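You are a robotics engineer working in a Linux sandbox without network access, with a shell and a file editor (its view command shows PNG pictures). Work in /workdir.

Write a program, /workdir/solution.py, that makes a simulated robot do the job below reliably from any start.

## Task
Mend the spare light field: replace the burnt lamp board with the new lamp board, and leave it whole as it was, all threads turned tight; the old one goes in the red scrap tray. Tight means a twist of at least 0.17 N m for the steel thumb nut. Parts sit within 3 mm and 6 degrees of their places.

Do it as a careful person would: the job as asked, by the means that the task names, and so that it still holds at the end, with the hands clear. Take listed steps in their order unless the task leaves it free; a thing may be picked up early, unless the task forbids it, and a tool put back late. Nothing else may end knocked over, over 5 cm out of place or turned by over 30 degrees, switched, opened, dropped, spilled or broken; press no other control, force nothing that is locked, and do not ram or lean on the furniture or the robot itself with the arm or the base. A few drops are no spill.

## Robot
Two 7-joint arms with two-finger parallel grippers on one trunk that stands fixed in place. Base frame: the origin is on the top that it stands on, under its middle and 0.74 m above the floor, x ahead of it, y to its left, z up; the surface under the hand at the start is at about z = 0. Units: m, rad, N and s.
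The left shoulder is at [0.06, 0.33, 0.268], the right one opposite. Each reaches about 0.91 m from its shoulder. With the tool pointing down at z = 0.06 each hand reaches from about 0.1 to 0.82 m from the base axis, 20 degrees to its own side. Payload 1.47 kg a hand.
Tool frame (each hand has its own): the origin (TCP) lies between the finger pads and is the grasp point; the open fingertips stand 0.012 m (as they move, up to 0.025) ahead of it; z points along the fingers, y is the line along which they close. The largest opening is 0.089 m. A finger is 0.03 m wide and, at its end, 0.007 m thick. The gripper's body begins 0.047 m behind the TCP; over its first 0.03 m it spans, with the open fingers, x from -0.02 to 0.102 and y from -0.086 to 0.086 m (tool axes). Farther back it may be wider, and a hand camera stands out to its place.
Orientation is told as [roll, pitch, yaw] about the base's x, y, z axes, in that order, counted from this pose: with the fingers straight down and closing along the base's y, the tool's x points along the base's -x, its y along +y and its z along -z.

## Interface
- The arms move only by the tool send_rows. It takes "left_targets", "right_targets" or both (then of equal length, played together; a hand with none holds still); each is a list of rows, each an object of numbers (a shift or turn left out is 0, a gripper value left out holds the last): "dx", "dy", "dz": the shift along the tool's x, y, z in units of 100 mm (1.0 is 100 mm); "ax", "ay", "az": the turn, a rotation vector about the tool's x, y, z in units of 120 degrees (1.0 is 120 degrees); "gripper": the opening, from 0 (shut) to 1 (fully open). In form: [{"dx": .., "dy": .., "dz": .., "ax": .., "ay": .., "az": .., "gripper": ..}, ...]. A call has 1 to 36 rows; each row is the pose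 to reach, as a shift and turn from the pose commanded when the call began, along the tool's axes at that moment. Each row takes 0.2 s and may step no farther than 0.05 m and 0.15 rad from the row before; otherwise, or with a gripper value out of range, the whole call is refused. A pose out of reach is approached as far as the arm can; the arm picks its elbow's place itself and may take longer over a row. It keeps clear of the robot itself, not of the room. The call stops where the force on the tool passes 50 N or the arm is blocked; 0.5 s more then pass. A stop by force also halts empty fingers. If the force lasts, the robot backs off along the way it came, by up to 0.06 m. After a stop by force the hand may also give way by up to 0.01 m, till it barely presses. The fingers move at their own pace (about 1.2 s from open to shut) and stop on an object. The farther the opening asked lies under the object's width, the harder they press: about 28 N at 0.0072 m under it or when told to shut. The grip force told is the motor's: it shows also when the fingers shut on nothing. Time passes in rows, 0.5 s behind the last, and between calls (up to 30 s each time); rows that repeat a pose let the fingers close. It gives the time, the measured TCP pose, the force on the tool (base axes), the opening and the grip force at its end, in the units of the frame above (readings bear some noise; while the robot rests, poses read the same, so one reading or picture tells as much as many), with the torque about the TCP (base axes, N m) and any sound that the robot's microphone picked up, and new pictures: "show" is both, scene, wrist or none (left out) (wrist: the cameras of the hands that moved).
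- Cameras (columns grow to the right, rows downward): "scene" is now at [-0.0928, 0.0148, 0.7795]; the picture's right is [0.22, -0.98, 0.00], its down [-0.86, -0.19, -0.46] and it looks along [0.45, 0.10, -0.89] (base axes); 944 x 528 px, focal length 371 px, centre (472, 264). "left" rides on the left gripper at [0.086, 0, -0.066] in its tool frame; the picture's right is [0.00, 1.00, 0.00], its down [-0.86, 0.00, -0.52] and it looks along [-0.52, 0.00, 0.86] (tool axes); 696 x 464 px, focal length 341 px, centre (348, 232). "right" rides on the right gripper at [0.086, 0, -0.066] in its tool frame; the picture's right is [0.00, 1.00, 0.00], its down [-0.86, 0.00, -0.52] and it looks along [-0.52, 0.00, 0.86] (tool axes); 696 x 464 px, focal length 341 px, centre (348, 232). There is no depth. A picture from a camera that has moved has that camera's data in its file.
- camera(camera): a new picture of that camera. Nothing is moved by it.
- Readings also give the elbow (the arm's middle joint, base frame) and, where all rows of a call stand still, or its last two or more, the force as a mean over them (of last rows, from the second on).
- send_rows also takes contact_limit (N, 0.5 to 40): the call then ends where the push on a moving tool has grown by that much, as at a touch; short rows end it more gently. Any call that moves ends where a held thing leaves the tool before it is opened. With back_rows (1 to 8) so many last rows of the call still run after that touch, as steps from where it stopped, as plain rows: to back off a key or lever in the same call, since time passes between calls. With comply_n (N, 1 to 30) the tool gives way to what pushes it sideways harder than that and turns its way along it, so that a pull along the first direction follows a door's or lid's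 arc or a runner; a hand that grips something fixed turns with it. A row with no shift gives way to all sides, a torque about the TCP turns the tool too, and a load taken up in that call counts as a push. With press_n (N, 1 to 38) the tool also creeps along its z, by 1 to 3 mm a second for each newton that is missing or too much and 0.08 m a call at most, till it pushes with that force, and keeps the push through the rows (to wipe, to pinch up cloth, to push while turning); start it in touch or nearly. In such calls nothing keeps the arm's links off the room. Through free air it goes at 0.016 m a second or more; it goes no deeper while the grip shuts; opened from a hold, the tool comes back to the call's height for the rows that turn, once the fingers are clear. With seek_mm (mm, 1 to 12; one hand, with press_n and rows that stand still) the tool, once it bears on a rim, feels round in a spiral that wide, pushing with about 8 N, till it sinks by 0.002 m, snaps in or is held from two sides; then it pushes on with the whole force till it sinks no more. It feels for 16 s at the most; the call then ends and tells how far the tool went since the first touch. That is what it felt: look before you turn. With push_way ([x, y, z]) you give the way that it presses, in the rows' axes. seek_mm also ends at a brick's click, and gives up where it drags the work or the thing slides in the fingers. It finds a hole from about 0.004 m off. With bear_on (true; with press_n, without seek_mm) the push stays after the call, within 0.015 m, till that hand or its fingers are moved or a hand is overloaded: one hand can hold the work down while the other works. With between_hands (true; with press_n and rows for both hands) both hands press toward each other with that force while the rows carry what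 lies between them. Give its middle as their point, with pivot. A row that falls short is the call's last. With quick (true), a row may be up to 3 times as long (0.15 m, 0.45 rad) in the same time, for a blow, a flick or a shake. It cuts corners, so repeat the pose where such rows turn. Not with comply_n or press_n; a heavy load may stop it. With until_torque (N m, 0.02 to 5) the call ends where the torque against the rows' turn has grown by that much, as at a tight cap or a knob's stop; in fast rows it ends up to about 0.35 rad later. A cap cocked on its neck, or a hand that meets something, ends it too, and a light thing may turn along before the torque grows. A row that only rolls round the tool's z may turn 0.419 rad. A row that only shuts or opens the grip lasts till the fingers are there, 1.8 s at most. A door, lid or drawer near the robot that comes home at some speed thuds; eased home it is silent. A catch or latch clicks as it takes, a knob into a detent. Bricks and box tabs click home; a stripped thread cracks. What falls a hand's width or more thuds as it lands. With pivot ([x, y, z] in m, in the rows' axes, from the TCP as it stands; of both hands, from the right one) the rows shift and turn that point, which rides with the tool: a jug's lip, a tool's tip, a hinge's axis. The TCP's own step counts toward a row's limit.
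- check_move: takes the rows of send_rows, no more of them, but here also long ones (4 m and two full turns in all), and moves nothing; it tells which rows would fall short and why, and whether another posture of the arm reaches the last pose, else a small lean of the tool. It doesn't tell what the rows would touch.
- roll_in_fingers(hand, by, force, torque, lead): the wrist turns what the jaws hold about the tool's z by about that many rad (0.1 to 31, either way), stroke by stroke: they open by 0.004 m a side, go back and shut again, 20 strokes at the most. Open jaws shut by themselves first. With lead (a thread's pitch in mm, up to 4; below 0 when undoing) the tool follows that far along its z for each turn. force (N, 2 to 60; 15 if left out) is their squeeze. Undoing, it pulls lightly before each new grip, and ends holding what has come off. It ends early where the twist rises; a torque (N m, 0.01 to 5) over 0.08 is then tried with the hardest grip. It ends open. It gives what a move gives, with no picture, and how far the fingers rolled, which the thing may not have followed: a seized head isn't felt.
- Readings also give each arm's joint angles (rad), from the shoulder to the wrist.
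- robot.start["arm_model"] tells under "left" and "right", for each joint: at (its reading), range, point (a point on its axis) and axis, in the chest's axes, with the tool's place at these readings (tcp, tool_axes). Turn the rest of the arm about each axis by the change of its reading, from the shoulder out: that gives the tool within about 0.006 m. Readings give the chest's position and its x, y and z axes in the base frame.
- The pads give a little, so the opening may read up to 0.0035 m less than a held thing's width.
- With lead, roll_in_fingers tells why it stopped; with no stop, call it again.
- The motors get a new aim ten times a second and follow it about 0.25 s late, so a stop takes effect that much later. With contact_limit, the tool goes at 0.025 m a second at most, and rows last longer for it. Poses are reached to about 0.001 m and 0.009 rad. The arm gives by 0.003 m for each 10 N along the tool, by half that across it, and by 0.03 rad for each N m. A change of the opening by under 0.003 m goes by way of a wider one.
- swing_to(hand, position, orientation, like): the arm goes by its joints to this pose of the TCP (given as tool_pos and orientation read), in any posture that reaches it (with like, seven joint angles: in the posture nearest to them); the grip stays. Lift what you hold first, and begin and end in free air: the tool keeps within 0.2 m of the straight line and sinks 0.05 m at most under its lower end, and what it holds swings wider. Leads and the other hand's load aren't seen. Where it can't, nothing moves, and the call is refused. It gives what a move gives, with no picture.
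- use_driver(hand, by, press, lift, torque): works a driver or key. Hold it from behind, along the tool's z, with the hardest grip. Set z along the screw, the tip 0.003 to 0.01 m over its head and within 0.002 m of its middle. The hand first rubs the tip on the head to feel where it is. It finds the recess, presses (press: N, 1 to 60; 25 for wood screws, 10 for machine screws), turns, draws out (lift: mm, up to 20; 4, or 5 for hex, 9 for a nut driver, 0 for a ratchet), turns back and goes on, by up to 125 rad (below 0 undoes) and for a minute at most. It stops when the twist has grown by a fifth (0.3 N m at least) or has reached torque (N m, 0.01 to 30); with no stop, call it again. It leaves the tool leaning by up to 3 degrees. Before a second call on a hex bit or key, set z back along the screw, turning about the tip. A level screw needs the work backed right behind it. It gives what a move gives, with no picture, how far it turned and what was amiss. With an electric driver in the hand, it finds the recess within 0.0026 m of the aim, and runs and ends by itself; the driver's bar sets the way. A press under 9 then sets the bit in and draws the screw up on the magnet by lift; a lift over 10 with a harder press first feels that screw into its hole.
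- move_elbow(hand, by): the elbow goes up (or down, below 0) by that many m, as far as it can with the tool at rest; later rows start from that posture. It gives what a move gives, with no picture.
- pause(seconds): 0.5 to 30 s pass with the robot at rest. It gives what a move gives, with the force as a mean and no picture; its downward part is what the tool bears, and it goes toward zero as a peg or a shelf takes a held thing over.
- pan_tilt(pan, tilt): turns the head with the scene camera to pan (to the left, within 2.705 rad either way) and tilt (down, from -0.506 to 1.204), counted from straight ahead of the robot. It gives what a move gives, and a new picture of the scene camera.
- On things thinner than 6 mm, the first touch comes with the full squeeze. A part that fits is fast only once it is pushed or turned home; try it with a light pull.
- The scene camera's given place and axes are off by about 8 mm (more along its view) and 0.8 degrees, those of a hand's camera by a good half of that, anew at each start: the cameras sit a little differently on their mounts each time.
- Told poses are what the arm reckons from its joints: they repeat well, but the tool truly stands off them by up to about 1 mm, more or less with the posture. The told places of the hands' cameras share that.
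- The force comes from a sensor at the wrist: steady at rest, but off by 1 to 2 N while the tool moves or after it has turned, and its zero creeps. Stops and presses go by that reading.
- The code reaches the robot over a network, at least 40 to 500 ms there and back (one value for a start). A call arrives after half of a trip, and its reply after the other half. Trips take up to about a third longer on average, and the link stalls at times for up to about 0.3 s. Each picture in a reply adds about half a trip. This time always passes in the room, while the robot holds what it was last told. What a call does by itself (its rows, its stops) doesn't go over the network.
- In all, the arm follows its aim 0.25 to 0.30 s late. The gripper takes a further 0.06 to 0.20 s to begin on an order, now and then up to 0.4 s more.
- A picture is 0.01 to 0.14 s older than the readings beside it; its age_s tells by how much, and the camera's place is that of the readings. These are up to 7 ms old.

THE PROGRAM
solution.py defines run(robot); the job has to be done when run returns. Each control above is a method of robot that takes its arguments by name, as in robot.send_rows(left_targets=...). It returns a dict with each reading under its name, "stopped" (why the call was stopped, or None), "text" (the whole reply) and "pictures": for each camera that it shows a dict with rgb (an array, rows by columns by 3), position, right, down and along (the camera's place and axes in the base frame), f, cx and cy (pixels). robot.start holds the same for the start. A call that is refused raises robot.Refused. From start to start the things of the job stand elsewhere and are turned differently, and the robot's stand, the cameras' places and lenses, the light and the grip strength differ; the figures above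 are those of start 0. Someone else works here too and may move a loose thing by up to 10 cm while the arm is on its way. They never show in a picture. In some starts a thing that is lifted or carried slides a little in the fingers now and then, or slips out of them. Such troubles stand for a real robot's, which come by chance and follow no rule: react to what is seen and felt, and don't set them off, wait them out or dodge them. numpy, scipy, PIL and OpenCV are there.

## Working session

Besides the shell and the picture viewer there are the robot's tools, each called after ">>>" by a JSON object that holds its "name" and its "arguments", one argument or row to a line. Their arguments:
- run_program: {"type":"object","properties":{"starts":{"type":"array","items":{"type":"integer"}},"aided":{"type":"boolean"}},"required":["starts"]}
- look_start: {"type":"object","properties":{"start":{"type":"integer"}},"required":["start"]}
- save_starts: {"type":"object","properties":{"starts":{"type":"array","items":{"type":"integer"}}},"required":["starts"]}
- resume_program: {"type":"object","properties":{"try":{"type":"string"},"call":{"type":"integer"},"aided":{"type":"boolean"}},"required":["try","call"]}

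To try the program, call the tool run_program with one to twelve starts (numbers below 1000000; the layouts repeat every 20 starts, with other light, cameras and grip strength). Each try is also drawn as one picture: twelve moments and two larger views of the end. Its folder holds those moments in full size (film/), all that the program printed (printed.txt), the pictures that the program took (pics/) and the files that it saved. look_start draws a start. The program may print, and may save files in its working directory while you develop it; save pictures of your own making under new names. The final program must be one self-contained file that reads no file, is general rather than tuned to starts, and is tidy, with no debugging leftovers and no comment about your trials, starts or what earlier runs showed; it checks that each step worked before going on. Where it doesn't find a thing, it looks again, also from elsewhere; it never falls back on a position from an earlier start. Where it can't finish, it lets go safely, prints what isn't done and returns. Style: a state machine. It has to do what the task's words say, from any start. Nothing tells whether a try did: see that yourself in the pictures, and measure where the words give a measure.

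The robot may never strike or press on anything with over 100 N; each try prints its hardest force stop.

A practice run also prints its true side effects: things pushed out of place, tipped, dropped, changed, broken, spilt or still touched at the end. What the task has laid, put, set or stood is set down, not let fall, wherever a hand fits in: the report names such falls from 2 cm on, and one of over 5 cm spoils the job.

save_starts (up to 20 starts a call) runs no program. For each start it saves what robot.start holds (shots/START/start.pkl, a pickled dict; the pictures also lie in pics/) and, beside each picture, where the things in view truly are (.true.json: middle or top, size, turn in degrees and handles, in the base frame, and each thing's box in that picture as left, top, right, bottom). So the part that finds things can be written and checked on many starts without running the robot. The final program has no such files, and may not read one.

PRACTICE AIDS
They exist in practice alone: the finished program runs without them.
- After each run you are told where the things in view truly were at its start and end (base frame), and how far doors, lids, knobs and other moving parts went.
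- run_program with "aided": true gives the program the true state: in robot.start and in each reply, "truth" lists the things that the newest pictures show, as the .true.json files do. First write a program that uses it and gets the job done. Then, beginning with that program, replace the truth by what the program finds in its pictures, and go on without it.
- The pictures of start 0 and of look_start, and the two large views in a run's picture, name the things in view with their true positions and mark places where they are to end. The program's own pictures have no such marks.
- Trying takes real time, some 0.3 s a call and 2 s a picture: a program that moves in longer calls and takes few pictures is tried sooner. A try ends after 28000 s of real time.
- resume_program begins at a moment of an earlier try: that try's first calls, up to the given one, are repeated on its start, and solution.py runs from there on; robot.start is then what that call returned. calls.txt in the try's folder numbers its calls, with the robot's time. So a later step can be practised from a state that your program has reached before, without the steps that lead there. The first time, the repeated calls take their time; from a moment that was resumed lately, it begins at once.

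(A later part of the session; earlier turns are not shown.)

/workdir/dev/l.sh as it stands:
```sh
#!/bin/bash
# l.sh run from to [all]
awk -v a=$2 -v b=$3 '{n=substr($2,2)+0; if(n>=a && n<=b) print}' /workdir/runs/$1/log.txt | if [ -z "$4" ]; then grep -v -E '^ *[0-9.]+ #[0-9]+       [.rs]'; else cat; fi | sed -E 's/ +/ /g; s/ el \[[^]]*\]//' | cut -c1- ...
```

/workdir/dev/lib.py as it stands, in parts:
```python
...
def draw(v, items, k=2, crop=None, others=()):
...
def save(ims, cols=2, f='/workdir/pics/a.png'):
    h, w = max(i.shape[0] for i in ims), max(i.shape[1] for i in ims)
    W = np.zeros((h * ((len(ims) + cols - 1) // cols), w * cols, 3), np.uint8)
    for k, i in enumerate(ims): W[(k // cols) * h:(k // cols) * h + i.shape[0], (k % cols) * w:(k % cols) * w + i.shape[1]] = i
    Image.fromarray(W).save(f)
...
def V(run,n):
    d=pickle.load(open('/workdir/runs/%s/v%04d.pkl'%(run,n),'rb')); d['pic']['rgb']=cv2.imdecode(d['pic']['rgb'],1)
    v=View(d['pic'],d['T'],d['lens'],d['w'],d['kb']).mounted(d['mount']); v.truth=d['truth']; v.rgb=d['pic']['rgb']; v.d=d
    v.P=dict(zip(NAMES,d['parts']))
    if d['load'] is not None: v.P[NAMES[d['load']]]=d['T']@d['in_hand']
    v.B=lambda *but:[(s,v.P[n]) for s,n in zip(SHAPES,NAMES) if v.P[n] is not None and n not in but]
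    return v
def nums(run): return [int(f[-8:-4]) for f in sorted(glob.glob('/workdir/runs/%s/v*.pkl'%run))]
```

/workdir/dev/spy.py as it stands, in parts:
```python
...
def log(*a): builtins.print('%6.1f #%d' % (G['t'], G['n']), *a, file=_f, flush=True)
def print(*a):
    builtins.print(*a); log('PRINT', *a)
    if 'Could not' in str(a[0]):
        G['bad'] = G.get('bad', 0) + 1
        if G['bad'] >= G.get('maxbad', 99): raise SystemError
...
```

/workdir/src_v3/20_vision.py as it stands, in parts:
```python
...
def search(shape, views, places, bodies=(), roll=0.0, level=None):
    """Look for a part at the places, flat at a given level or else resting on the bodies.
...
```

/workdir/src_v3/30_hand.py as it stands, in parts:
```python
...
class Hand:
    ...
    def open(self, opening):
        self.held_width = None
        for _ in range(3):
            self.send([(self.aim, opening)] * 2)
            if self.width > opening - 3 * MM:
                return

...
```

>>> {"name": "run_program", "arguments": {
  "starts": [0,1,2,3,5,8,9,10,11,13,14,17],
  "aided": true
}}

```text
start 0: the simulator could not run this start; take another

start 1: the simulator could not run this start; take another

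start 2: the simulator could not run this start; take another

start 3: the program ran to its end; ended at 2179 s after 909 calls; force stops 0; side effects: none; picture: runs/015_start3/film.png
truly, at the start (base frame, m): light field housing middle [0.238, 0.045, 0.036], turned -90.0 degrees; new lamp board middle [0.388, 0.141, 0.018], turned 165.0 degrees; opal pane middle [0.238, 0.045, 0.049], turned -90.0 degrees; wooden field frame middle [0.238, 0.045, 0.054], turned -90.0 degrees; steel thumb nut middle [0.238, 0.113, 0.057], turned -90.0 degrees; steel thumb nut middle [0.238, -0.023, 0.057], turned -90.0 degrees; scrap tray top [0.225, -0.155, 0.013], turned 90.0 degrees; light field leaflet middle [0.565, 0.053, 0.133], turned -89.0 degrees; red scrap tray middle [0.225, -0.155, 0.02], turned -90.0 degrees; repair kit board middle [0.3, 0.045, 0.005], turned -90.0 degrees
truly, at the end (base frame, m): light field housing middle [0.238, 0.046, 0.036], turned -90.0 degrees; opal pane middle [0.238, 0.046, 0.049], turned -90.0 degrees; wooden field frame middle [0.238, 0.046, 0.056], turned -89.0 degrees; steel thumb nut middle [0.238, 0.114, 0.063], turned 151.0 degrees; steel thumb nut middle [0.239, -0.022, 0.057], turned -61.0 degrees; burnt lamp board middle [0.225, -0.156, 0.022], turned -90.0 degrees; scrap tray top [0.225, -0.155, 0.013], turned 90.0 degrees; repair kit board middle [0.3, 0.045, 0.005], turned -90.0 degrees; red scrap tray middle [0.225, -0.155, 0.02], turned -90.0 degrees; light field leaflet middle [0.565, 0.053, 0.133], turned -89.0 degrees
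Could not undo the first thumb nut yet: the part slipped out of the fingers
Could not undo the second thumb nut yet: the part slipped out of the fingers
Could not fit the new lamp board yet: the part slipped out of the fingers
Could not fit the new lamp board yet: the part slipped out of the fingers
Could not put the frame back yet: the part slipped out of the fingers
Could not turn the second thumb nut tight yet: the nut did not run down its thread
Could not turn the second thumb nut tight yet: the nut did not run down its thread
Could not turn the second thumb nut tight yet: the nut did not run down its thread
Could not turn the second thumb nut tight yet: the nut did not run down its thread
Could not turn the second thumb nut tight yet: the nut did not run down its thread
Could not turn the second thumb nut tight yet: the nut did not run down its thread
Could not turn the second thumb nut tight yet: the nut did not run down its thread
Could not turn the second thumb nut tight yet: the nut did not run down its thread
dev stop

start 5: the program ran to its end; ended at 2012 s after 845 calls; force stops 0; side effects: none; picture: runs/015_start5/film.png
truly, at the start (base frame, m): light field housing middle [0.288, 0.095, 0.036], turned -90.0 degrees; new lamp board middle [0.438, 0.249, 0.018], turned 69.0 degrees; opal pane middle [0.288, 0.095, 0.049], turned -90.0 degrees; wooden field frame middle [0.288, 0.095, 0.054], turned -90.0 degrees; steel thumb nut middle [0.288, 0.163, 0.057], turned -90.0 degrees; steel thumb nut middle [0.288, 0.027, 0.057], turned -90.0 degrees; scrap tray top [0.275, -0.105, 0.013], turned 90.0 degrees; light field leaflet middle [0.628, 0.129, 0.133], turned -90.0 degrees; red scrap tray middle [0.275, -0.105, 0.02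], turned -90.0 degrees; repair kit board middle [0.35, 0.095, 0.005], turned -90.0 degrees
truly, at the end (base frame, m): light field housing middle [0.287, 0.097, 0.036], turned -88.0 degrees; opal pane middle [0.287, 0.097, 0.049], turned -88.0 degrees; wooden field frame middle [0.287, 0.097, 0.054], turned -88.0 degrees; steel thumb nut middle [0.285, 0.165, 0.057], turned -107.0 degrees; steel thumb nut middle [0.289, 0.029, 0.057], turned 137.0 degrees; burnt lamp board middle [0.275, -0.107, 0.022], turned -90.0 degrees; scrap tray top [0.276, -0.105, 0.013], turned 90.0 degrees; repair kit board middle [0.351, 0.095, 0.005], turned -90.0 degrees; red scrap tray middle [0.276, -0.105, 0.02], turned -90.0 degrees; light field leaflet middle [0.628, 0.129, 0.133], turned -90.0 degrees
Could not undo the second thumb nut yet: the part slipped out of the fingers
Could not take off the frame yet: the part slipped out of the fingers
Could not lay the burnt lamp board in the scrap tray yet: the part slipped out of the fingers
Could not fit the new lamp board yet: the part slipped out of the fingers
Could not put the frame back yet: the frame does not sit in its place
Could not put the frame back yet: the frame is no longer where it was
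Could not turn the second thumb nut tight yet: the light field is no longer where it was
Could not turn the second thumb nut tight yet: the thumb nut does not come free
Could not turn the second thumb nut tight yet: the thumb nut does not come free
Could not turn the second thumb nut tight yet: the thumb nut does not come free
Could not turn the second thumb nut tight yet: the thumb nut does not come free
Could not turn the second thumb nut tight yet: the thumb nut does not come free
Could not turn the second thumb nut tight yet: the thumb nut does not come free
dev stop

start 8: the simulator could not run this start; take another

start 9: the program ran to its end; ended at 964 s after 473 calls; force stops 5, the hardest at 52 N; side effects: pane is still touched; picture: runs/015_start9/film.png
truly, at the start (base frame, m): light field housing middle [0.238, 0.045, 0.036], turned -90.0 degrees; new lamp board middle [0.4, 0.263, 0.018], turned -91.0 degrees; opal pane middle [0.238, 0.045, 0.049], turned -90.0 degrees; wooden field frame middle [0.238, 0.045, 0.054], turned -90.0 degrees; steel thumb nut middle [0.238, 0.113, 0.057], turned -90.0 degrees; steel thumb nut middle [0.238, -0.023, 0.057], turned -90.0 degrees; scrap tray top [0.225, -0.155, 0.013], turned 90.0 degrees; light field leaflet middle [0.554, 0.004, 0.133], turned -90.0 degrees; red scrap tray middle [0.225, -0.155, 0.02], turned -90.0 degrees; repair kit board middle [0.3, 0.045, 0.005], turned -90.0 degrees
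truly, at the end (base frame, m): light field housing middle [0.252, 0.045, 0.036], turned -82.0 degrees; new lamp board middle [0.401, 0.262, 0.018], turned -91.0 degrees; opal pane middle [0.371, -0.155, 0.041], turned -90.0 degrees; wooden field frame middle [0.254, 0.235, 0.019], turned -90.0 degrees; steel thumb nut middle [0.364, 0.167, 0.016], turned -113.0 degrees; steel thumb nut middle [0.318, -0.182, 0.016], turned -135.0 degrees; burnt lamp board middle [0.251, 0.045, 0.026], turned -82.0 degrees; scrap tray top [0.227, -0.156, 0.013], turned 90.0 degrees; light field leaflet middle [0.554, 0.004, 0.133], turned -90.0 degrees; red scrap tray middle [0.227, -0.156, 0.02], turned -90.0 degrees; repair kit board middle [0.301, 0.044, 0.005], turned -90.0 degrees
Could not undo the first thumb nut yet: the part slipped out of the fingers
Could not undo the first thumb nut yet: a move was stopped in row 2 (left hand): the force on the tool passed its limit at 50 N (the readings are from after the stop); the commanded pose is now the measured one
Could not undo the first thumb nut yet: a move was stopped in row 2 (left hand): the force on the tool passed its limit at 50 N (the readings are from after the stop); the commanded pose is now the measured one
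Could not undo the first thumb nut yet: a move was stopped in row 2 (left hand): the force on the tool passed its limit at 50 N (the readings are from after the stop); the commanded pose is now the measured one
Could not take off the frame yet: the part slipped out of the fingers
Could not take off the pane yet: the part slipped out of the fingers
Could not take off the pane yet: there is no free spot for the pane
Could not reach a free spot yet: there is no free spot for the pane
Could not set the part down yet: the part slipped out of the fingers
Could not take off the pane yet: the part slipped out of the fingers
Could not take off the pane yet: there is no free spot for the pane
Could not reach a free spot yet: there is no free spot for the pane
Could not take off the pane yet: there is no free spot for the pane
dev stop

start 10: the simulator could not run this start; take another

start 11: the program ran to its end; ended at 931 s after 395 calls; force stops 0; side effects: none; picture: runs/015_start11/film.png
truly, at the start (base frame, m): light field housing middle [0.224, 0.048, 0.036], turned -90.0 degrees; new lamp board middle [0.391, 0.109, 0.018], turned -94.0 degrees; opal pane middle [0.224, 0.048, 0.049], turned -90.0 degrees; wooden field frame middle [0.224, 0.048, 0.054], turned -90.0 degrees; steel thumb nut middle [0.224, 0.116, 0.057], turned -90.0 degrees; steel thumb nut middle [0.225, -0.02, 0.057], turned -90.0 degrees; scrap tray top [0.212, -0.152, 0.013], turned 90.0 degrees; light field leaflet middle [0.568, 0.179, 0.133], turned -86.0 degrees; repair kit board middle [0.286, 0.049, 0.005], turned -90.0 degrees; red scrap tray middle [0.212, -0.152, 0.02], turned -90.0 degrees
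truly, at the end (base frame, m): light field housing middle [0.224, 0.048, 0.036], turned -90.0 degrees; new lamp board middle [0.231, 0.051, 0.033], turned -92.0 degrees; opal pane middle [0.356, -0.032, 0.017], turned -90.0 degrees; wooden field frame middle [0.244, 0.217, 0.019], turned -88.0 degrees; steel thumb nut middle [0.334, 0.201, 0.016], turned -134.0 degrees; steel thumb nut middle [0.305, -0.164, 0.016], turned -140.0 degrees; burnt lamp board middle [0.212, -0.152, 0.022], turned -90.0 degrees; scrap tray top [0.212, -0.152, 0.013], turned 90.0 degrees; repair kit board middle [0.286, 0.048, 0.005], turned -90.0 degrees; red scrap tray middle [0.212, -0.152, 0.02], turned -90.0 degrees; light field leaflet middle [0.568, 0.179, 0.133], turned -86.0 degrees
Could not take off the frame yet: the part slipped out of the fingers
Could not take off the pane yet: the part slipped out of the fingers
Could not fit the new lamp board yet: the part slipped out of the fingers
Could not fit the new lamp board yet: the new lamp board is nowhere to be seen
Could not fit the new lamp board yet: there is no way to grip the new lamp board
Could not fit the new lamp board yet: there is no way to grip the new lamp board
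Could not fit the new lamp board yet: there is no way to grip the new lamp board
Could not fit the new lamp board yet: there is no way to grip the new lamp board
Could not fit the new lamp board yet: there is no way to grip the new lamp board
Could not fit the new lamp board yet: there is no way to grip the new lamp board
Not done: fit the new lamp board; put the pane back; put the frame back; turn the first thumb nut tight; turn the second thumb nut tight; check the finished work

start 13: the simulator could not run this start; take another

start 14: the program ran to its end; ended at 1541 s after 647 calls; force stops 0; side effects: none; picture: runs/015_start14/film.png
truly, at the start (base frame, m): light field housing middle [0.226, -0.004, 0.036], turned -89.0 degrees; new lamp board middle [0.395, 0.295, 0.016], turned -89.0 degrees; opal pane middle [0.226, -0.004, 0.049], turned -89.0 degrees; wooden field frame middle [0.226, -0.004, 0.054], turned -89.0 degrees; steel thumb nut middle [0.225, 0.064, 0.057], turned -89.0 degrees; steel thumb nut middle [0.226, -0.072, 0.057], turned -89.0 degrees; scrap tray top [0.215, -0.204, 0.013], turned 91.0 degrees; light field leaflet middle [0.546, -0.017, 0.133], turned -91.0 degrees; repair kit board middle [0.288, -0.003, 0.005], turned -89.0 degrees; red scrap tray middle [0.215, -0.204, 0.02], turned -89.0 degrees; calculator middle [0.575, -0.625, 0.01], turned -82.0 degrees
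truly, at the end (base frame, m): light field housing middle [0.227, -0.004, 0.036], turned -89.0 degrees; opal pane middle [0.227, -0.003, 0.049], turned -89.0 degrees; wooden field frame middle [0.227, -0.003, 0.054], turned -89.0 degrees; steel thumb nut middle [0.226, 0.064, 0.057], turned 176.0 degrees; steel thumb nut middle [0.228, -0.072, 0.057], turned 171.0 degrees; burnt lamp board middle [0.215, -0.203, 0.022], turned -90.0 degrees; scrap tray top [0.215, -0.204, 0.013], turned 91.0 degrees; repair kit board middle [0.288, -0.003, 0.005], turned -89.0 degrees; light field leaflet middle [0.546, -0.017, 0.133], turned -91.0 degrees; red scrap tray middle [0.215, -0.204, 0.02], turned -89.0 degrees
Could not undo the first thumb nut yet: the part slipped out of the fingers
Could not take off the frame yet: the part slipped out of the fingers
Could not turn the first thumb nut tight yet: the part slipped out of the fingers
Done: the light field is closed with the new lamp board, and the burnt one lies in the scrap tray.

start 17: the simulator could not run this start; take another
```

```bash
cd /workdir; ls -d runs/015*; for s in 0 1 2 8 10 13 17; do ls runs/015_start$s 2>/dev/null | wc -l; tail -n 2 runs/015_start$s/log.txt 2>/dev/null| cut -c1-200; done; free -g | head -2; python dev/sum.py 015 2>&1 | cut -c1-900; du -sh runs/015*
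```

```text
runs/015_start0
runs/015_start1
runs/015_start10
runs/015_start11
runs/015_start13
runs/015_start14
runs/015_start17
runs/015_start2
runs/015_start3
runs/015_start5
runs/015_start8
runs/015_start9
44
 313.6 #113       . send 3  p [348.  167.5  51.9] o [0.002, 0.0, 1.574] F [-0.1, 0.3, -0.5] Tz 0.0 w 0.0247 q [ 0.2 -0.1  0.3  2.7  0.1  0.5 -1.1] el [0.0769, 0.3089, 0.5641]  
 314.7 #114       . send 1 {'show': 'wrist'} p [348.1 167.3  52.3] o [0.002, 0.0, 1.574] F [-0.1, -0.1, -0.5] Tz 0.0 w 0.0247 q [ 0.2 -0.1  0.3  2.7  0.1  0.5 -1.1] el [0.0769, 0.3089, 0.5641]  
54
 324.7 #135       . send 4  p [347.2 188.9 104.9] o [-0.007, -0.12, 1.569] F [-0.2, -0.3, -0.1] Tz -0.01 w 0.0884 q [ 0.2 -0.3  0.3  2.7 -0.1  0.8 -1. ] el [0.0281, 0.3229, 0.5641]  
 325.6 #136       . send 1 {'show': 'wrist'} p [347.2 188.9 104.8] o [-0.007, -0.118, 1.569] F [-0.1, -0.4, 0.0] Tz -0.01 w 0.0884 q [ 0.2 -0.3  0.3  2.7 -0.   0.8 -1. ] el [0.0281, 0.3229, 0.5641]  
47
 324.8 #122       . send 4  p [397.4 138.8 104.6] o [0.0, -0.12, 1.571] F [-0.1, -0.2, -0.1] Tz 0.0 w 0.0889 q [ 0.5 -0.   0.   2.5 -0.1  0.8 -0.9] el [0.097, 0.3058, 0.5619]  
 327.3 #123       . send 1 {'show': 'wrist'} p [397.1 139.  104.3] o [0.002, -0.119, 1.571] F [0.0, 0.0, -0.2] Tz 0.0 w 0.0889 q [ 0.5 -0.   0.   2.5 -0.1  0.8 -0.9] el [0.097, 0.3058, 0.5619]  
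46
 333.2 #119       . send 11 {'contact_limit': 4.0} p [288.  162.3 104.4] o [0.0, 0.0, -1.044] F [-0.4, -0.2, -0.5] Tz 0.01 w 0.0231 q [ 0.1 -0.5  0.6  2.8  0.4  0.8  2.4] el [-0.052, 0.308, 0.5429]  
 334.3 #120       . send 1 {'show': 'wrist'} p [287.8 162.4 104.1] o [0.0, 0.0, -1.044] F [-0.2, 0.0, -0.3] Tz 0.0 w 0.0231 q [ 0.1 -0.5  0.6  2.8  0.4  0.8  2.4] el [-0.052, 0.308, 0.5429]  
43
 324.6 #113       r1 nut [287.8  14.4  82.1] y90.8 t0.8 ERR [-0.2  0.4  0.1] y49.0 t0 q0.87
 324.6 #113   in hand [ 0.02 -0.37 29.11] [179.38   0.78  -0.54] nut [287.8  14.1  81.8] y90.8 t0.8 ERR [-0.2  0.1 -0.2] y49.0 t0
50
 333.5 #123       . send 4  p [385.1 131.4 121. ] o [-0.002, -0.123, 1.571] F [0.0, -0.3, -0.1] Tz 0.01 w 0.0888 q [ 0.5 -0.1  0.1  2.5 -0.1  0.8 -0.9] el [0.0818, 0.313, 0.564]  
 335.6 #124       . send 1 {'show': 'wrist'} p [385.2 131.5 121. ] o [-0.002, -0.121, 1.571] F [0.2, -0.1, -0.2] Tz 0.02 w 0.0888 q [ 0.5 -0.1  0.1  2.5 -0.1  0.8 -0.9] el [0.0818, 0.313, 0.564]  
46
 303.3 #116       . send 3  p [383.  307.8  84.5] o [-0.005, 0.342, 1.564] F [0.1, 0.3, 0.0] Tz 0.0 w 0.0887 q [ 0.3 -0.2 -0.4  2.7  0.4  0.7 -2. ] el [0.0541, 0.3549, 0.5648]  
 305.1 #117       . send 1 {'show': 'wrist'} p [383.1 307.8  84.4] o [-0.005, 0.34, 1.564] F [0.0, 0.1, 0.1] Tz 0.0 w 0.0887 q [ 0.3 -0.2 -0.4  2.7  0.4  0.7 -2. ] el [0.0541, 0.3549, 0.5648]  
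               total        used        free      shared  buff/cache   available
Mem:               3           0           3           0           0           3
015_start0 314.7 el 0.49 F1 tz [] q [(0.58, 'red#28')] 
015_start1 325.6 el 0.48 F3 tz [] q [(0.55, 'nut#75')] 
015_start2 327.3 el 0.49 F2 tz [] q [(0.7, 'nut#76')] 
015_start3 2179.2 el 0.21 F21 tz [0.32] q [(0.62, 'red#243')] INJ-thu <#65 slip> INJ-thu <#121 slip> |new INJ-new <#285 slip> |new INJ-new <#315 slip> |new slid#347[0 0 5] 2 |pan slid#386[ 0 -1 -3] 12 slid#390[0 1 3] 1 |fra <#422 slip> |fra 0 -0 |thu 0 |thu -0 <#634 nut did not run down its thread> |thu <#670 nut did not run down its thread> |thu <#712 nut did not run down its thread> |thu <#755 nut did not run down its thread> |thu <#790 nut did not run down its thread> |thu <#832 nut did not run down its thread> |thu <#867 nut did not run down its thread> |thu <#909 nut did not run down its thread> <#909 2179.2 #909 PRINT dev stop>
015_start5 2012.1 el 0.46 F41 tz [0.3] q [(0.52, 'red#290')] INJ-thu <#115 slip> INJ-fra <#192 slip> INJ-bur <#302 slip> |new INJ-new <#364 slip> |new |pan 1 |fra slid#437[ 0 -1 -4] 8 <#443 frame does not sit in its place> |fra -0 <#482 frame is no longer where it was> |fra NC#491 -0 |thu 4 -1 |thu -0 NC#678 <#684 light field is no longer where it was> |thu <#711 thumb nut does not come free> |thu <#739 thumb nut does not come free> |thu <#767 thumb nut does not come free> |thu <#795 thumb nut does not come free> |thu <#817 thumb nut does not come free> |thu <#845 thumb nut does not come free> <#845 2012.1 #845 PRINT dev stop>
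015_start8 334.3 el 0.49 F42 tz [] q [(0.5, 'red#28')] INJ-thu <#63 slip>
015_start9 963.8 el 0.45 F43 tz [] q [(0.74, 'new#258')] INJ-thu <#64 slip> <#83 a move was stopped in row 2 (left hand): force on > <#102 a move was stopped in row 2 (left hand): force on > <#121 a move was stopped in row 2 (left hand): force on > INJ-fra <#219 slip> INJ-pan <#300 slip> slid#328[ 0  1 -8] slid#330[  0   1 -11] 16 slid#337[ 0  0 -3] 21 <#338 there is no free spot for pane> <#338 there is no free spot for pane> <#339 slip> INJ-pan <#360 slip> slid#387[ 0  1 -7] slid#389[  0   0 -11] 15 <#390 there is no free spot for pane> <#390 there is no free spot for pane> 14 21 slid#428[  1   2 -30] slid#431[-2 -1  2] 82 NC#438 slid#461[ 0  0 -8] slid#464[  0  -1 -14] 32 slid#469[0 1 4] slid#472[0 0 3] 19 <#473 there is no free spot for pane> <#473 963.8 #473 PRINT dev stop>
015_start10 324.6 el 0.46 F4 tz [] q [(0.64, 'red#28')] 
015_start11 930.4 el 0.35 F2 tz [] q [(0.68, 'new#363')] INJ-fra <#149 slip> <#208 slip> slid#236[0 0 3] |new INJ-new <#295 slip> |new NC#308 NC#312 NC#322 NC#332 <#332 new lamp board is nowhere to be seen> |new <#345 there is no way to grip new lamp board> |new <#354 there is no way to grip new lamp board> |new <#363 there is no way to grip new lamp board> |new <#372 there is no way to grip new lamp board> |new <#381 there is no way to grip new lamp board> |new <#390 there is no way to grip new lamp board> <#395 fit new lamp board; put pane back; put frame back;>
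015_start13 335.6 el 0.49 F1 tz [] q [(0.73, 'new#32')] 
015_start14 1540.9 el 0.30 F32 tz [0.37, 0.29] q [(0.53, 'red#28')] INJ-thu <#63 slip> INJ-fra <#186 slip> |new 0 |pan -0 |fra 0 |thu <#434 slip> |thu -0 |thu 0 DONE
015_start17 305.1 el 0.51 F1 tz [] q [(0.48, 'red#28')] 
29M	runs/015_start0
44M	runs/015_start1
29M	runs/015_start10
113M	runs/015_start11
37M	runs/015_start13
142M	runs/015_start14
38M	runs/015_start17
34M	runs/015_start2
232M	runs/015_start3
193M	runs/015_start5
37M	runs/015_start8
101M	runs/015_start9
```

```bash
cd /workdir && dmesg 2>/dev/null | tail -3; cat /sys/fs/cgroup/memory.events 2>/dev/null; dev/l.sh 015_start9 76 84 all | grep -v ' [rs][0-9]* nut'; for s in 5 8 14 3; do echo == $s; python - <<E
import re,numpy as np
for l in open('runs/015_start$s/log.txt'):
    m=re.search(r' F (\[[^]]*\])',l)
    if m and np.linalg.norm(eval(m[1]))>9: print(re.sub(' +',' ',l)[:150].strip())
E
done
```

```text
 196.2 #76 . send 1 {'show': 'wrist'} p [318.8 -22.9 84.8] o [0.002, 0.342, 1.572] F [0.0, -0.3, 0.2] Tz 0.01 w 0.0886 q [ 0.9 0. 0.1 2.6 0.6 0.3 -1.2] 
 197.3 #77 . send 1 p [318.8 -23.2 94.9] o [0.002, 0.342, 1.572] F [-0.2, -0.4, 0.1] Tz 0.01 w 0.0886 q [ 0.9 0. 0. 2.6 0.6 0.4 -1.2] 
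 198.9 #78 . send 4 p [318.8 -59.9 104.1] o [0.002, -0.122, 1.572] F [0.3, -0.1, -0.1] Tz 0.0 w 0.0886 q [ 1. 0.2 0. 2.1 -0.1 0.9 -0.5] 
 199.7 #79 . send 1 {'show': 'wrist'} p [318.5 -59.7 103.9] o [0.004, -0.122, 1.571] F [0.1, 0.2, -0.3] Tz 0.01 w 0.0886 q [ 1. 0.2 0. 2.1 -0.1 0.9 -0.5] 
 201.1 #80 . send 3 p [318.7 -84.3 106.9] o [0.0, -0.396, 1.573] F [0.7, 0.1, -0.5] Tz 0.04 w 0.0886 q [ 1.1 0.5 0. 1.7 -0.2 1.3 -0.4] 
 201.9 #81 . send 1 {'show': 'wrist'} p [318.4 -84.3 106.9] o [0.0, -0.396, 1.573] F [0.6, 0.3, -0.6] Tz 0.03 w 0.0886 q [ 1.1 0.5 0. 1.7 -0.2 1.3 -0.4] 
 204.8 #82 . send 10 p [318.6 2.6 98. ] o [0.003, 0.852, 1.576] F [-0.4, -0.4, 0.7] Tz 0.06 w 0.0886 q [ 0.8 -0. -0.1 2.7 1.7 0.6 -2.4] 
 206.0 #83 . send 2 p [319. 1.7 62.3] o [0.012, 0.85, 1.58] F [-1.1, 2.0, 5.1] Tz -0.08 w 0.0892 q [ 0.8 0.1 -0.1 2.6 1.9 0.7 -2.6] STOP stopped in row 2 (left hand): the force on the tool passed its limit at 50 N (the r
 206.0 #83 PRINT Could not undo the first thumb nut yet: a move was stopped in row 2 (left hand): the force on the tool passed its limit at 50 N (the readings are from after the stop); the commanded pose is now the measu
 206.0 #83 STATE recover 
 207.7 #84 . send 2 p [305.8 5.8 68.6] o [0.108, 0.848, 1.611] F [-0.4, 0.8, 2.9] Tz 0.01 w 0.0483 q [ 0.7 0.1 -0.1 2.7 1.7 0.7 -2.5] STOP stopped in row 1 (left hand): the force on the tool passed its limit at 52 N (the
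== 5
482.3 #170 . send 2 p [367.7 47. 58.9] o [0.075, 0.861, 1.613] F [-10.2, 0.6, 39.2] Tz -0.02 w 0.09 q [ 0.1 0.2 0.4 2.6 1.6 0.7 -2.5] el [0.1541, 0.3
483.7 #171 . send 1 {'show': 'wrist'} p [367.9 47.2 58.7] o [0.082, 0.859, 1.623] F [-10.1, 1.0, 39.5] Tz -0.03 w 0.09 q [ 0.1 0.2 0.4 2.6 1.6 0.7 -2
641.0 #244 . send 1 p [368.8 46.7 60.2] o [0.051, 0.857, 1.595] F [-8.6, 1.5, 37.9] Tz -0.13 w 0.0896 q [ 0.4 0.1 0.1 2.6 1.6 0.8 -2.5] el [0.1461, 0
642.5 #245 . send 1 {'show': 'wrist'} p [368.9 46.7 59.5] o [0.066, 0.857, 1.606] F [-8.5, 1.5, 37.1] Tz -0.07 w 0.0896 q [ 0.4 0.2 0.1 2.6 1.6 0.8 -
1278.7 #538 . send 2 p [368.1 47.9 59.8] o [0.06, 0.857, 1.607] F [-9.1, 3.8, 37.6] Tz -0.22 w 0.0896 q [ 0.4 0.1 0. 2.6 1.6 0.8 -2.5] el [0.1451, 0.2
1280.2 #539 . send 1 {'show': 'wrist'} p [368.2 47.9 59.4] o [0.073, 0.855, 1.62] F [-8.9, 3.3, 37.0] Tz -0.16 w 0.0896 q [ 0.4 0.1 0. 2.6 1.6 0.8 -2.
== 8
216.7 #82 . send 2 p [328.7 79.6 59.9] o [0.061, 0.864, 1.602] F [-9.9, 4.0, 39.4] Tz -0.23 w 0.0896 q [ 0.7 0. -0.3 2.7 1.6 0.8 -2.6] el [0.1149, 0.
217.7 #83 . send 1 {'show': 'wrist'} p [328.8 79.6 59.4] o [0.077, 0.862, 1.616] F [-10.0, 3.6, 40.3] Tz -0.18 w 0.0896 q [ 0.7 0. -0.3 2.7 1.6 0.8 -
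== 14
629.2 #241 . send 1 p [308.9 -50.5 59.8] o [0.044, 0.864, 1.592] F [-8.1, 2.5, 24.9] Tz -0.1 w 0.0899 q [ 1.5 0.2 -0.7 2.5 2. 0.7 -2.5] el [0.1, 0.22
630.5 #242 . send 1 {'show': 'wrist'} p [309. -50.4 59.5] o [0.054, 0.864, 1.602] F [-7.7, 2.5, 24.8] Tz -0.1 w 0.0899 q [ 1.5 0.2 -0.7 2.5 2. 0.7 -2
1074.5 #453 . send 2 p [304.6 -48.6 59.1] o [0.061, 0.855, 1.604] F [-10.5, 4.6, 29.9] Tz -0.18 w 0.0899 q [ 0.5 0.2 0.3 2.5 1.9 0.6 -2.6] el [0.139,
1075.9 #454 . send 1 {'show': 'wrist'} p [304.7 -48.6 58.9] o [0.068, 0.855, 1.611] F [-10.3, 4.8, 29.5] Tz -0.18 w 0.0905 q [ 0.5 0.2 0.3 2.5 1.9 0.6
== 3
227.1 #82 . send 1 p [325.6 -48.8 55.8] o [0.018, 0.866, 1.585] F [-2.0, -4.1, 20.0] Tz 0.23 w 0.0896 q [ 0.5 0.2 0.3 2.5 2. 0.6 -2.6] el [0.1498, 0.
228.2 #83 . send 1 {'show': 'wrist'} p [325.6 -49.1 55. ] o [0.026, 0.862, 1.595] F [-2.0, -4.4, 18.4] Tz 0.27 w 0.09 q [ 0.5 0.2 0.3 2.5 1.9 0.6 -2.
438.8 #155 . send 1 p [325.5 -47.5 54.8] o [0.024, 0.859, 1.592] F [0.3, -2.9, 15.3] Tz 0.18 w 0.0896 q [ 0.7 0.2 0.1 2.5 1.9 0.6 -2.6] el [0.142, 0.
440.1 #156 . send 1 {'show': 'wrist'} p [324.8 -48.2 53.9] o [0.028, 0.857, 1.597] F [-0.8, -4.1, 14.2] Tz 0.24 w 0.09 q [ 0.7 0.2 0.1 2.5 2. 0.6 -2.
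1130.2 #495 . send 1 p [325.5 -47.6 54.3] o [0.033, 0.857, 1.595] F [-0.3, -5.2, 19.3] Tz 0.28 w 0.09 q [ 0. 0.3 0.8 2.5 1.9 0.4 -2.7] el [0.18, 0.287
1131.6 #496 . send 1 {'show': 'wrist'} p [325.2 -47.7 54. ] o [0.038, 0.854, 1.601] F [-1.0, -5.7, 20.0] Tz 0.28 w 0.09 q [ 0.1 0.3 0.8 2.5 1.9 0.4 -2
```

```bash
cd /workdir && dev/l.sh 015_start3 418 672 | cut -c1-170; dev/l.sh 015_start3 608 624 all | grep send | cut -c1-150
```

```text
 977.7 #420 in hand [-33.6 46.04 43.32] [-0.27 9.57 -0.46] field frame [212.5 224.5 46. ] y90.1 t0.1 ERR [-0.5 0.5 -1. ] y-90.0 t0
 982.6 #422 PRINT Could not put the frame back yet: the part slipped out of the fingers
 982.6 #422 STATE recover 
 992.0 #427 STATE mount frame
1008.8 #435 seen field frame [241.2 65.5 54.1] y89.7 t0.0 ERR [ 1.2 -0.5 0.1] y-91.0 t0 q0.87
1021.0 #442 reached field frame [241.1 65.6 54.1] y89.7 t0.0 ERR [ 1.1 -0.4 0.1] y-91.0 t0 cost 0.00 [ 34. -51.79 33.74]
1028.4 #445 in hand [32.73 45.58 42.15] [-0.05 9.8 0.02] field frame [240.1 66.9 82. ] y89.4 t0.2 ERR [ 1.1 -0.1 -0. ] y-91.0 t0
1036.7 #449 in hand [32.87 45.57 42.06] [-0.05 9.94 -0.1 ] field frame [366.3 220.8 33.6] y89.9 t0.4 ERR [ 0.3 0.8 -0.4] y-90.0 t0
1041.8 #451 in hand [32.9 45.59 41.88] [-0.05 9.78 -0.02] field frame [367.1 221. 19.2] y89.9 t0.2 ERR [1.1 1. 0.2] y-90.0 t0
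1041.8 #451 lowered 0.4 goal [366.66 221.26 9. ] off [ 0.43 -0.26 0.23] tilt 0.2
1052.8 #457 seen field frame [367.2 220.6 18.8] y90.0 t0.0 ERR [ 1.2 0.6 -0.2] y-90.0 t0 q0.90
1061.0 #461 seen pane [238.6 45.2 48.9] y90.3 t0.0 ERR [ 0.6 0.2 -0.1] y-90.0 t0 q0.84
1061.0 #461 field housing [239.1 45.4 35.5] y90.6 t0.0 ERR [ 1.1 -0.6 -0.5] y-90.0 t0
1075.1 #469 reached field frame [367. 220.6 19.1] y90.0 t0.0 ERR [1. 0.6 0.1] y-90.0 t0 cost 0.00 [-34. -51.79 33.74]
1082.8 #472 in hand [-34.75 46.04 42.12] [-0.08 9.48 0.48] field frame [366.2 220.6 46.3] y90.2 t0.0 ERR [ 0.2 0.6 -0.7] y-90.0 t0
1089.3 #475 in hand [-34.83 45.95 42.21] [-0. 9.6 0.57] field frame [239.3 45.6 87. ] y90.6 t0.3 ERR [ 0.3 0.6 -0. ] y-90.0 t0
1101.1 #480 in hand [-34.73 45.88 41.77] [0.06 9.42 0.62] field frame [239.4 45.3 53.7] y90.5 t0.1 ERR [ 0.4 0.3 -0.3] y-90.0 t0
1101.1 #480 lowered -0.2 goal [239.07 45.37 44. ] off [ 0.29 -0.08 -0.33] tilt 0.1
1112.2 #486 seen field frame [239.4 44.9 54.2] y90.6 t0.0 ERR [ 0.4 -0.1 0.2] y-90.0 t0 q0.86
1112.2 #486 STATE fasten thumb nut
1112.2 #486 STATE mount thumb nut
1131.6 #496 seen nut [ 324.2 -125.4 15.2] y90.0 t0.0 ERR [ 1.2 0.6 -0.8] y160.0 t0 q0.65
1145.6 #501 seen field frame [239. 46.2 56.6] y91.2 t1.5 ERR [1. 0.2 0.6] y-89.0 t2 q0.89
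1145.6 #501 field housing [239.1 45.9 35.5] y90.6 t0.0 ERR [ 1.1 -0.1 -0.5] y-90.0 t0
1159.1 #509 reached nut [ 324.2 -125.4 15.3] y90.0 t0.0 ERR [ 1.2 0.6 -0.7] y160.0 t0 cost 0.00 [ 0. 0. 27.92]
1166.5 #512 in hand [-0.08 -0.02 27.03] [-0.22 -0.02 -0.51] nut [ 324.2 -125.8 44. ] y90.0 t0.5 ERR [ 1.2 0.2 -0. ] y159.0 t0
1172.2 #515 in hand [-0.07 -0. 27.03] [-0.22 -0.06 -0.6 ] nut [239.9 -22.5 84.2] y90.1 t0.4 ERR [0.9 0.5 0.2] y159.0 t1
1181.9 #521 in hand [ 0.06 -0.01 25.1 ] [-0.22 -0.31 -1.67] nut [239.8 -22.3 63.7] y90.6 t1.4 ERR [ 0.8 -0.3 0.7] y158.0 t0
1181.9 #521 lowered 0.5 goal [239.77 -22.15 56.5 ] off [-0.03 -0.34 0.2 ] tilt 1.4
1198.5 #530 seen nut [239.7 -22.1 62.8] y90.0 t0.0 ERR [ 0.7 -0.1 -0.2] y158.0 t0 q0.83
1213.3 #536 reached nut [239.8 -21.9 62.6] y90.0 t0.0 ERR [ 0.8 0.1 -0.4] y158.0 t0 cost 0.00 [ 0. 0. 28.]
1277.3 #549 seen field frame [238.9 46.1 56.4] y91.2 t1.7 ERR [0.9 0.1 0.4] y-89.0 t2 q0.90
1277.3 #549 field housing [239.2 46.1 35.5] y90.5 t0.0 ERR [ 1.2 0.1 -0.5] y-90.0 t0
1285.2 #553 seen nut [239.7 -22.4 57.5] y90.0 t0.0 ERR [ 0.7 -0.4 0.5] y-50.0 t0 q0.80
1285.2 #553 STATE pull_tight thumb nut
1297.1 #559 reached nut [239.6 -22.3 57.7] y90.0 t0.0 ERR [ 0.6 -0.3 0.7] y-50.0 t0 cost 0.00 [ 0. 0. 28.]
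1307.6 #566 STATE fasten thumb nut
1307.6 #566 STATE mount thumb nut
1326.0 #576 seen nut [288.8 167.6 15.4] y90.0 t0.0 ERR [ 0.8 0.6 -0.6] y-116.0 t0 q0.73
1339.5 #581 seen field frame [239. 46. 56.6] y91.1 t1.6 ERR [ 1. -0. 0.6] y-89.0 t2 q0.91
1339.5 #581 field housing [239.2 46.1 35.5] y90.5 t0.0 ERR [ 1.2 0.1 -0.5] y-90.0 t0
1352.4 #589 reached nut [288.8 167.7 15.6] y90.0 t0.0 ERR [ 0.8 0.7 -0.4] y-116.0 t0 cost 0.00 [ 0. 0. 27.92]
1359.8 #592 in hand [-0.33 -0.15 27.45] [-0.06 0.37 -0.01] nut [289.1 167.9 43.6] y90.1 t0.5 ERR [ 0.1 -0.1 -0.4] y-113.0 t0
1365.0 #595 in hand [-0.3 0.3 27.51] [ 0.08 -1.27 -0.27] nut [239.2 114.1 83.5] y90.0 t1.2 ERR [0.2 0.1 0.5] y-113.0 t0
1374.9 #601 in hand [-0.22 0.2 27.62] [ 0.08 -0.99 -0.91] nut [238.7 114.5 62.7] y90.1 t1.3 ERR [ 0.7 0.5 -0.3] y-113.0 t0
1374.9 #601 lowered -0.5 goal [238.59 114.14 56.5 ] off [-0. 0.28 -0.82] tilt 1.3
1385.7 #607 seen nut [239.2 114.1 62.8] y90.0 t0.0 ERR [ 1.2 0.1 -0.2] y-113.0 t0 q0.77
1400.5 #613 reached nut [239.2 114.2 62.8] y90.0 t0.0 ERR [ 1.2 0.2 -0.2] y-113.0 t0 cost 0.00 [ 0. 0. 28.]
1431.1 #622 seen field frame [239.1 46.4 56.3] y91.0 t1.6 ERR [ 1.1 -0.6 0.3] y-89.0 t2 q0.87
1431.1 #622 field housing [239.3 46.6 35.5] y90.4 t0.0 ERR [ 1.3 0.6 -0.5] y-90.0 t0
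1438.9 #626 seen nut [238.8 113.9 62.1] y90.0 t0.0 ERR [ 0.8 -0.1 1.1] y-67.0 t0 q0.78
1452.2 #632 reached nut [238.8 114.2 61.2] y90.0 t0.0 ERR [0.8 0.2 0.2] y-67.0 t0 cost 0.00 [ 0. 0. 28.]
1467.4 #634 PRINT Could not turn the second thumb nut tight yet: the nut did not run down its thread
1467.4 #634 STATE recover 
1478.7 #639 STATE fasten thumb nut
1478.7 #639 STATE mount thumb nut
1495.8 #648 seen nut [238.9 114. 62.7] y90.0 t0.0 ERR [ 0.9 -0. -0.3] y164.0 t0 q0.77
1521.7 #657 reached nut [238.9 114.1 62.6] y90.0 t0.0 ERR [ 0.9 0.1 -0.4] y164.0 t0 cost 0.00 [ 0. 0. 28.]
1554.3 #666 seen field frame [238.9 46.4 56.3] y91.1 t1.5 ERR [ 0.9 -0.6 0.3] y-89.0 t2 q0.92
1554.3 #666 field housing [239. 46.5 35.5] y90.4 t0.0 ERR [ 1. 0.5 -0.5] y-90.0 t0
1562.6 #670 seen nut [238.7 114.1 60.6] y90.0 t0.0 ERR [ 0.7 0.1 -0.4] y-78.0 t0 q0.79
1562.6 #670 PRINT Could not turn the second thumb nut tight yet: the nut did not run down its thread
1562.6 #670 STATE recover 
1392.5 #608 . send 25 p [239.3 114. 111.6] o [-0.002, 0.0, -1.574] F [0.5, 0.4, 0.2] Tz 0.01 w 0.0356 q [-0.2 -1.1 1.1 2.8 1. 1.2 1.7] 
1393.8 #609 . send 1 {'show': 'wrist'} p [239.2 114. 111.6] o [-0.002, 0.0, -1.574] F [0.6, 0.1, 0.1] Tz 0.0 w 0.0356 q [-0.2 -1.1 1.1 2.8 1. 1.2 1.7]
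1395.5 #610 . send 1 p [239.4 114.7 106.2] o [-0.002, 0.0, -1.574] F [0.5, 0.1, 0.4] Tz 0.0 w 0.0356 q [-0.3 -1. 1.2 2.8 1. 1.2 1.7] 
1396.9 #611 . send 1 p [239.3 114.2 102.9] o [-0.004, 0.0, -1.574] F [0.4, -0.2, 0.4] Tz 0.0 w 0.0356 q [-0.3 -1. 1.2 2.8 1. 1.2 1.7] 
1398.2 #612 . send 1 p [239.4 114.2 99.9] o [0.002, -0.002, -1.569] F [0.4, 0.3, 0.0] Tz 0.0 w 0.0356 q [-0.3 -1. 1.2 2.8 1. 1.2 1.7] 
1400.5 #613 . send 6 {'contact_limit': 4.0} p [239.1 113.8 83.7] o [0.002, -0.002, -1.569] F [0.1, 0.2, 0.7] Tz 0.01 w 0.0356 q [-0.3 -1. 1.3 2.8 1.1 
1408.3 #614 . send 28 {'until_torque': 0.12} p [238.3 113.8 82.7] o [0.005, 0.0, -1.565] F [0.0, 0.1, -0.4] Tz -0.01 w 0.0364 q [-0.3 -1. 1.3 2.8 1.1 
1416.4 #615 . send 28 {'until_torque': 0.12} p [238.7 113.7 82.2] o [0.004, 0.0, -1.564] F [0.4, -0.1, -0.5] Tz 0.0 w 0.036 q [-0.3 -1. 1.3 2.8 1.1 1.
1419.3 #616 . send 28 {'until_torque': 0.12} p [238.6 114.2 81.8] o [0.0, 0.003, -3.135] F [0.1, 0.4, -0.1] Tz -0.09 w 0.023 q [-0.1 -0.8 1.1 2.8 0.9 
1421.2 #617 . send 2 p [238.6 114.2 81.7] o [0.0, 0.004, -3.131] F [0.2, 0.4, 0.1] Tz 0.0 w 0.0364 q [-0.1 -0.8 1.1 2.8 0.9 0.9 0.2] 
1422.5 #618 . send 1 p [238.4 114.4 107.1] o [0.002, 0.006, -3.131] F [-0.3, 0.2, 0.0] Tz 0.0 w 0.0364 q [-0.1 -0.8 1. 2.8 0.8 1. 0.3] 
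1426.3 #619 . send 13 p [239.5 104.5 162.5] o [-0.003, 0.344, 1.573] F [0.2, 1.0, -0.3] Tz -0.01 w 0.0889 q [ 0.3 -0.8 0.4 2.9 0.8 0.9 -1.3] 
1427.6 #620 . send 1 {'show': 'wrist'} p [239.3 104.4 162.6] o [-0.002, 0.342, 1.574] F [0.3, 0.8, 0.1] Tz -0.01 w 0.0889 q [ 0.3 -0.8 0.4 2.9 0.8 0.9
1429.8 #621 . send 4 p [239.8 51.5 177.6] o [0.002, -0.124, 1.578] F [-0.3, 0.0, 0.4] Tz -0.01 w 0.0889 q [ 0.1 -0.5 0.9 2.5 0.4 1.1 -0.9] 
1431.1 #622 . send 1 {'show': 'wrist'} p [239.8 51.3 177.7] o [0.002, -0.121, 1.576] F [-0.6, 0.1, 0.4] Tz -0.02 w 0.0889 q [ 0.1 -0.5 0.9 2.5 0.4 1.1
1434.0 #623 . send 4 p [238.3 173.4 125.2] o [-0.002, 0.345, 1.58] F [0.2, 1.3, -0.1] Tz -0.01 w 0.0889 q [ 0.3 -1. 0.3 3.1 0.7 0.9 -1.5] 
1435.3 #624 . send 1 {'show': 'wrist'} p [238.6 173. 125.7] o [-0.002, 0.34, 1.58] F [0.1, 1.3, 0.1] Tz -0.01 w 0.0889 q [ 0.3 -1. 0.3 3.1 0.7 0.9 -1.
```

```bash
cd /workdir && cat > dev/show.py <<'E'
"""show.py cols run:n run:n .. [o]   (n alone keeps the run)"""
exec(open('/workdir/dev/lib.py').read())
a=sys.argv[1:]; ov='o' in a; a=[x for x in a if x!='o']; ims=[]
for x in a[1:]:
    if ':' in x: run,x=x.split(':')
    v=V(run,max(k for k in nums(run) if k<=int(x))); im=draw(v,v.B(),1) if ov else v.rgb
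    ims.append(im if int(a[0])<3 else cv2.resize(im,None,fx=0.6,fy=0.6,interpolation=cv2.INTER_AREA))
save(ims,int(a[0]))
E
python dev/show.py 3 015_start3:630 634 670 015_start9:310 328 330 015_start11:343 345 015_start5:678
```

```text
(no output)
```

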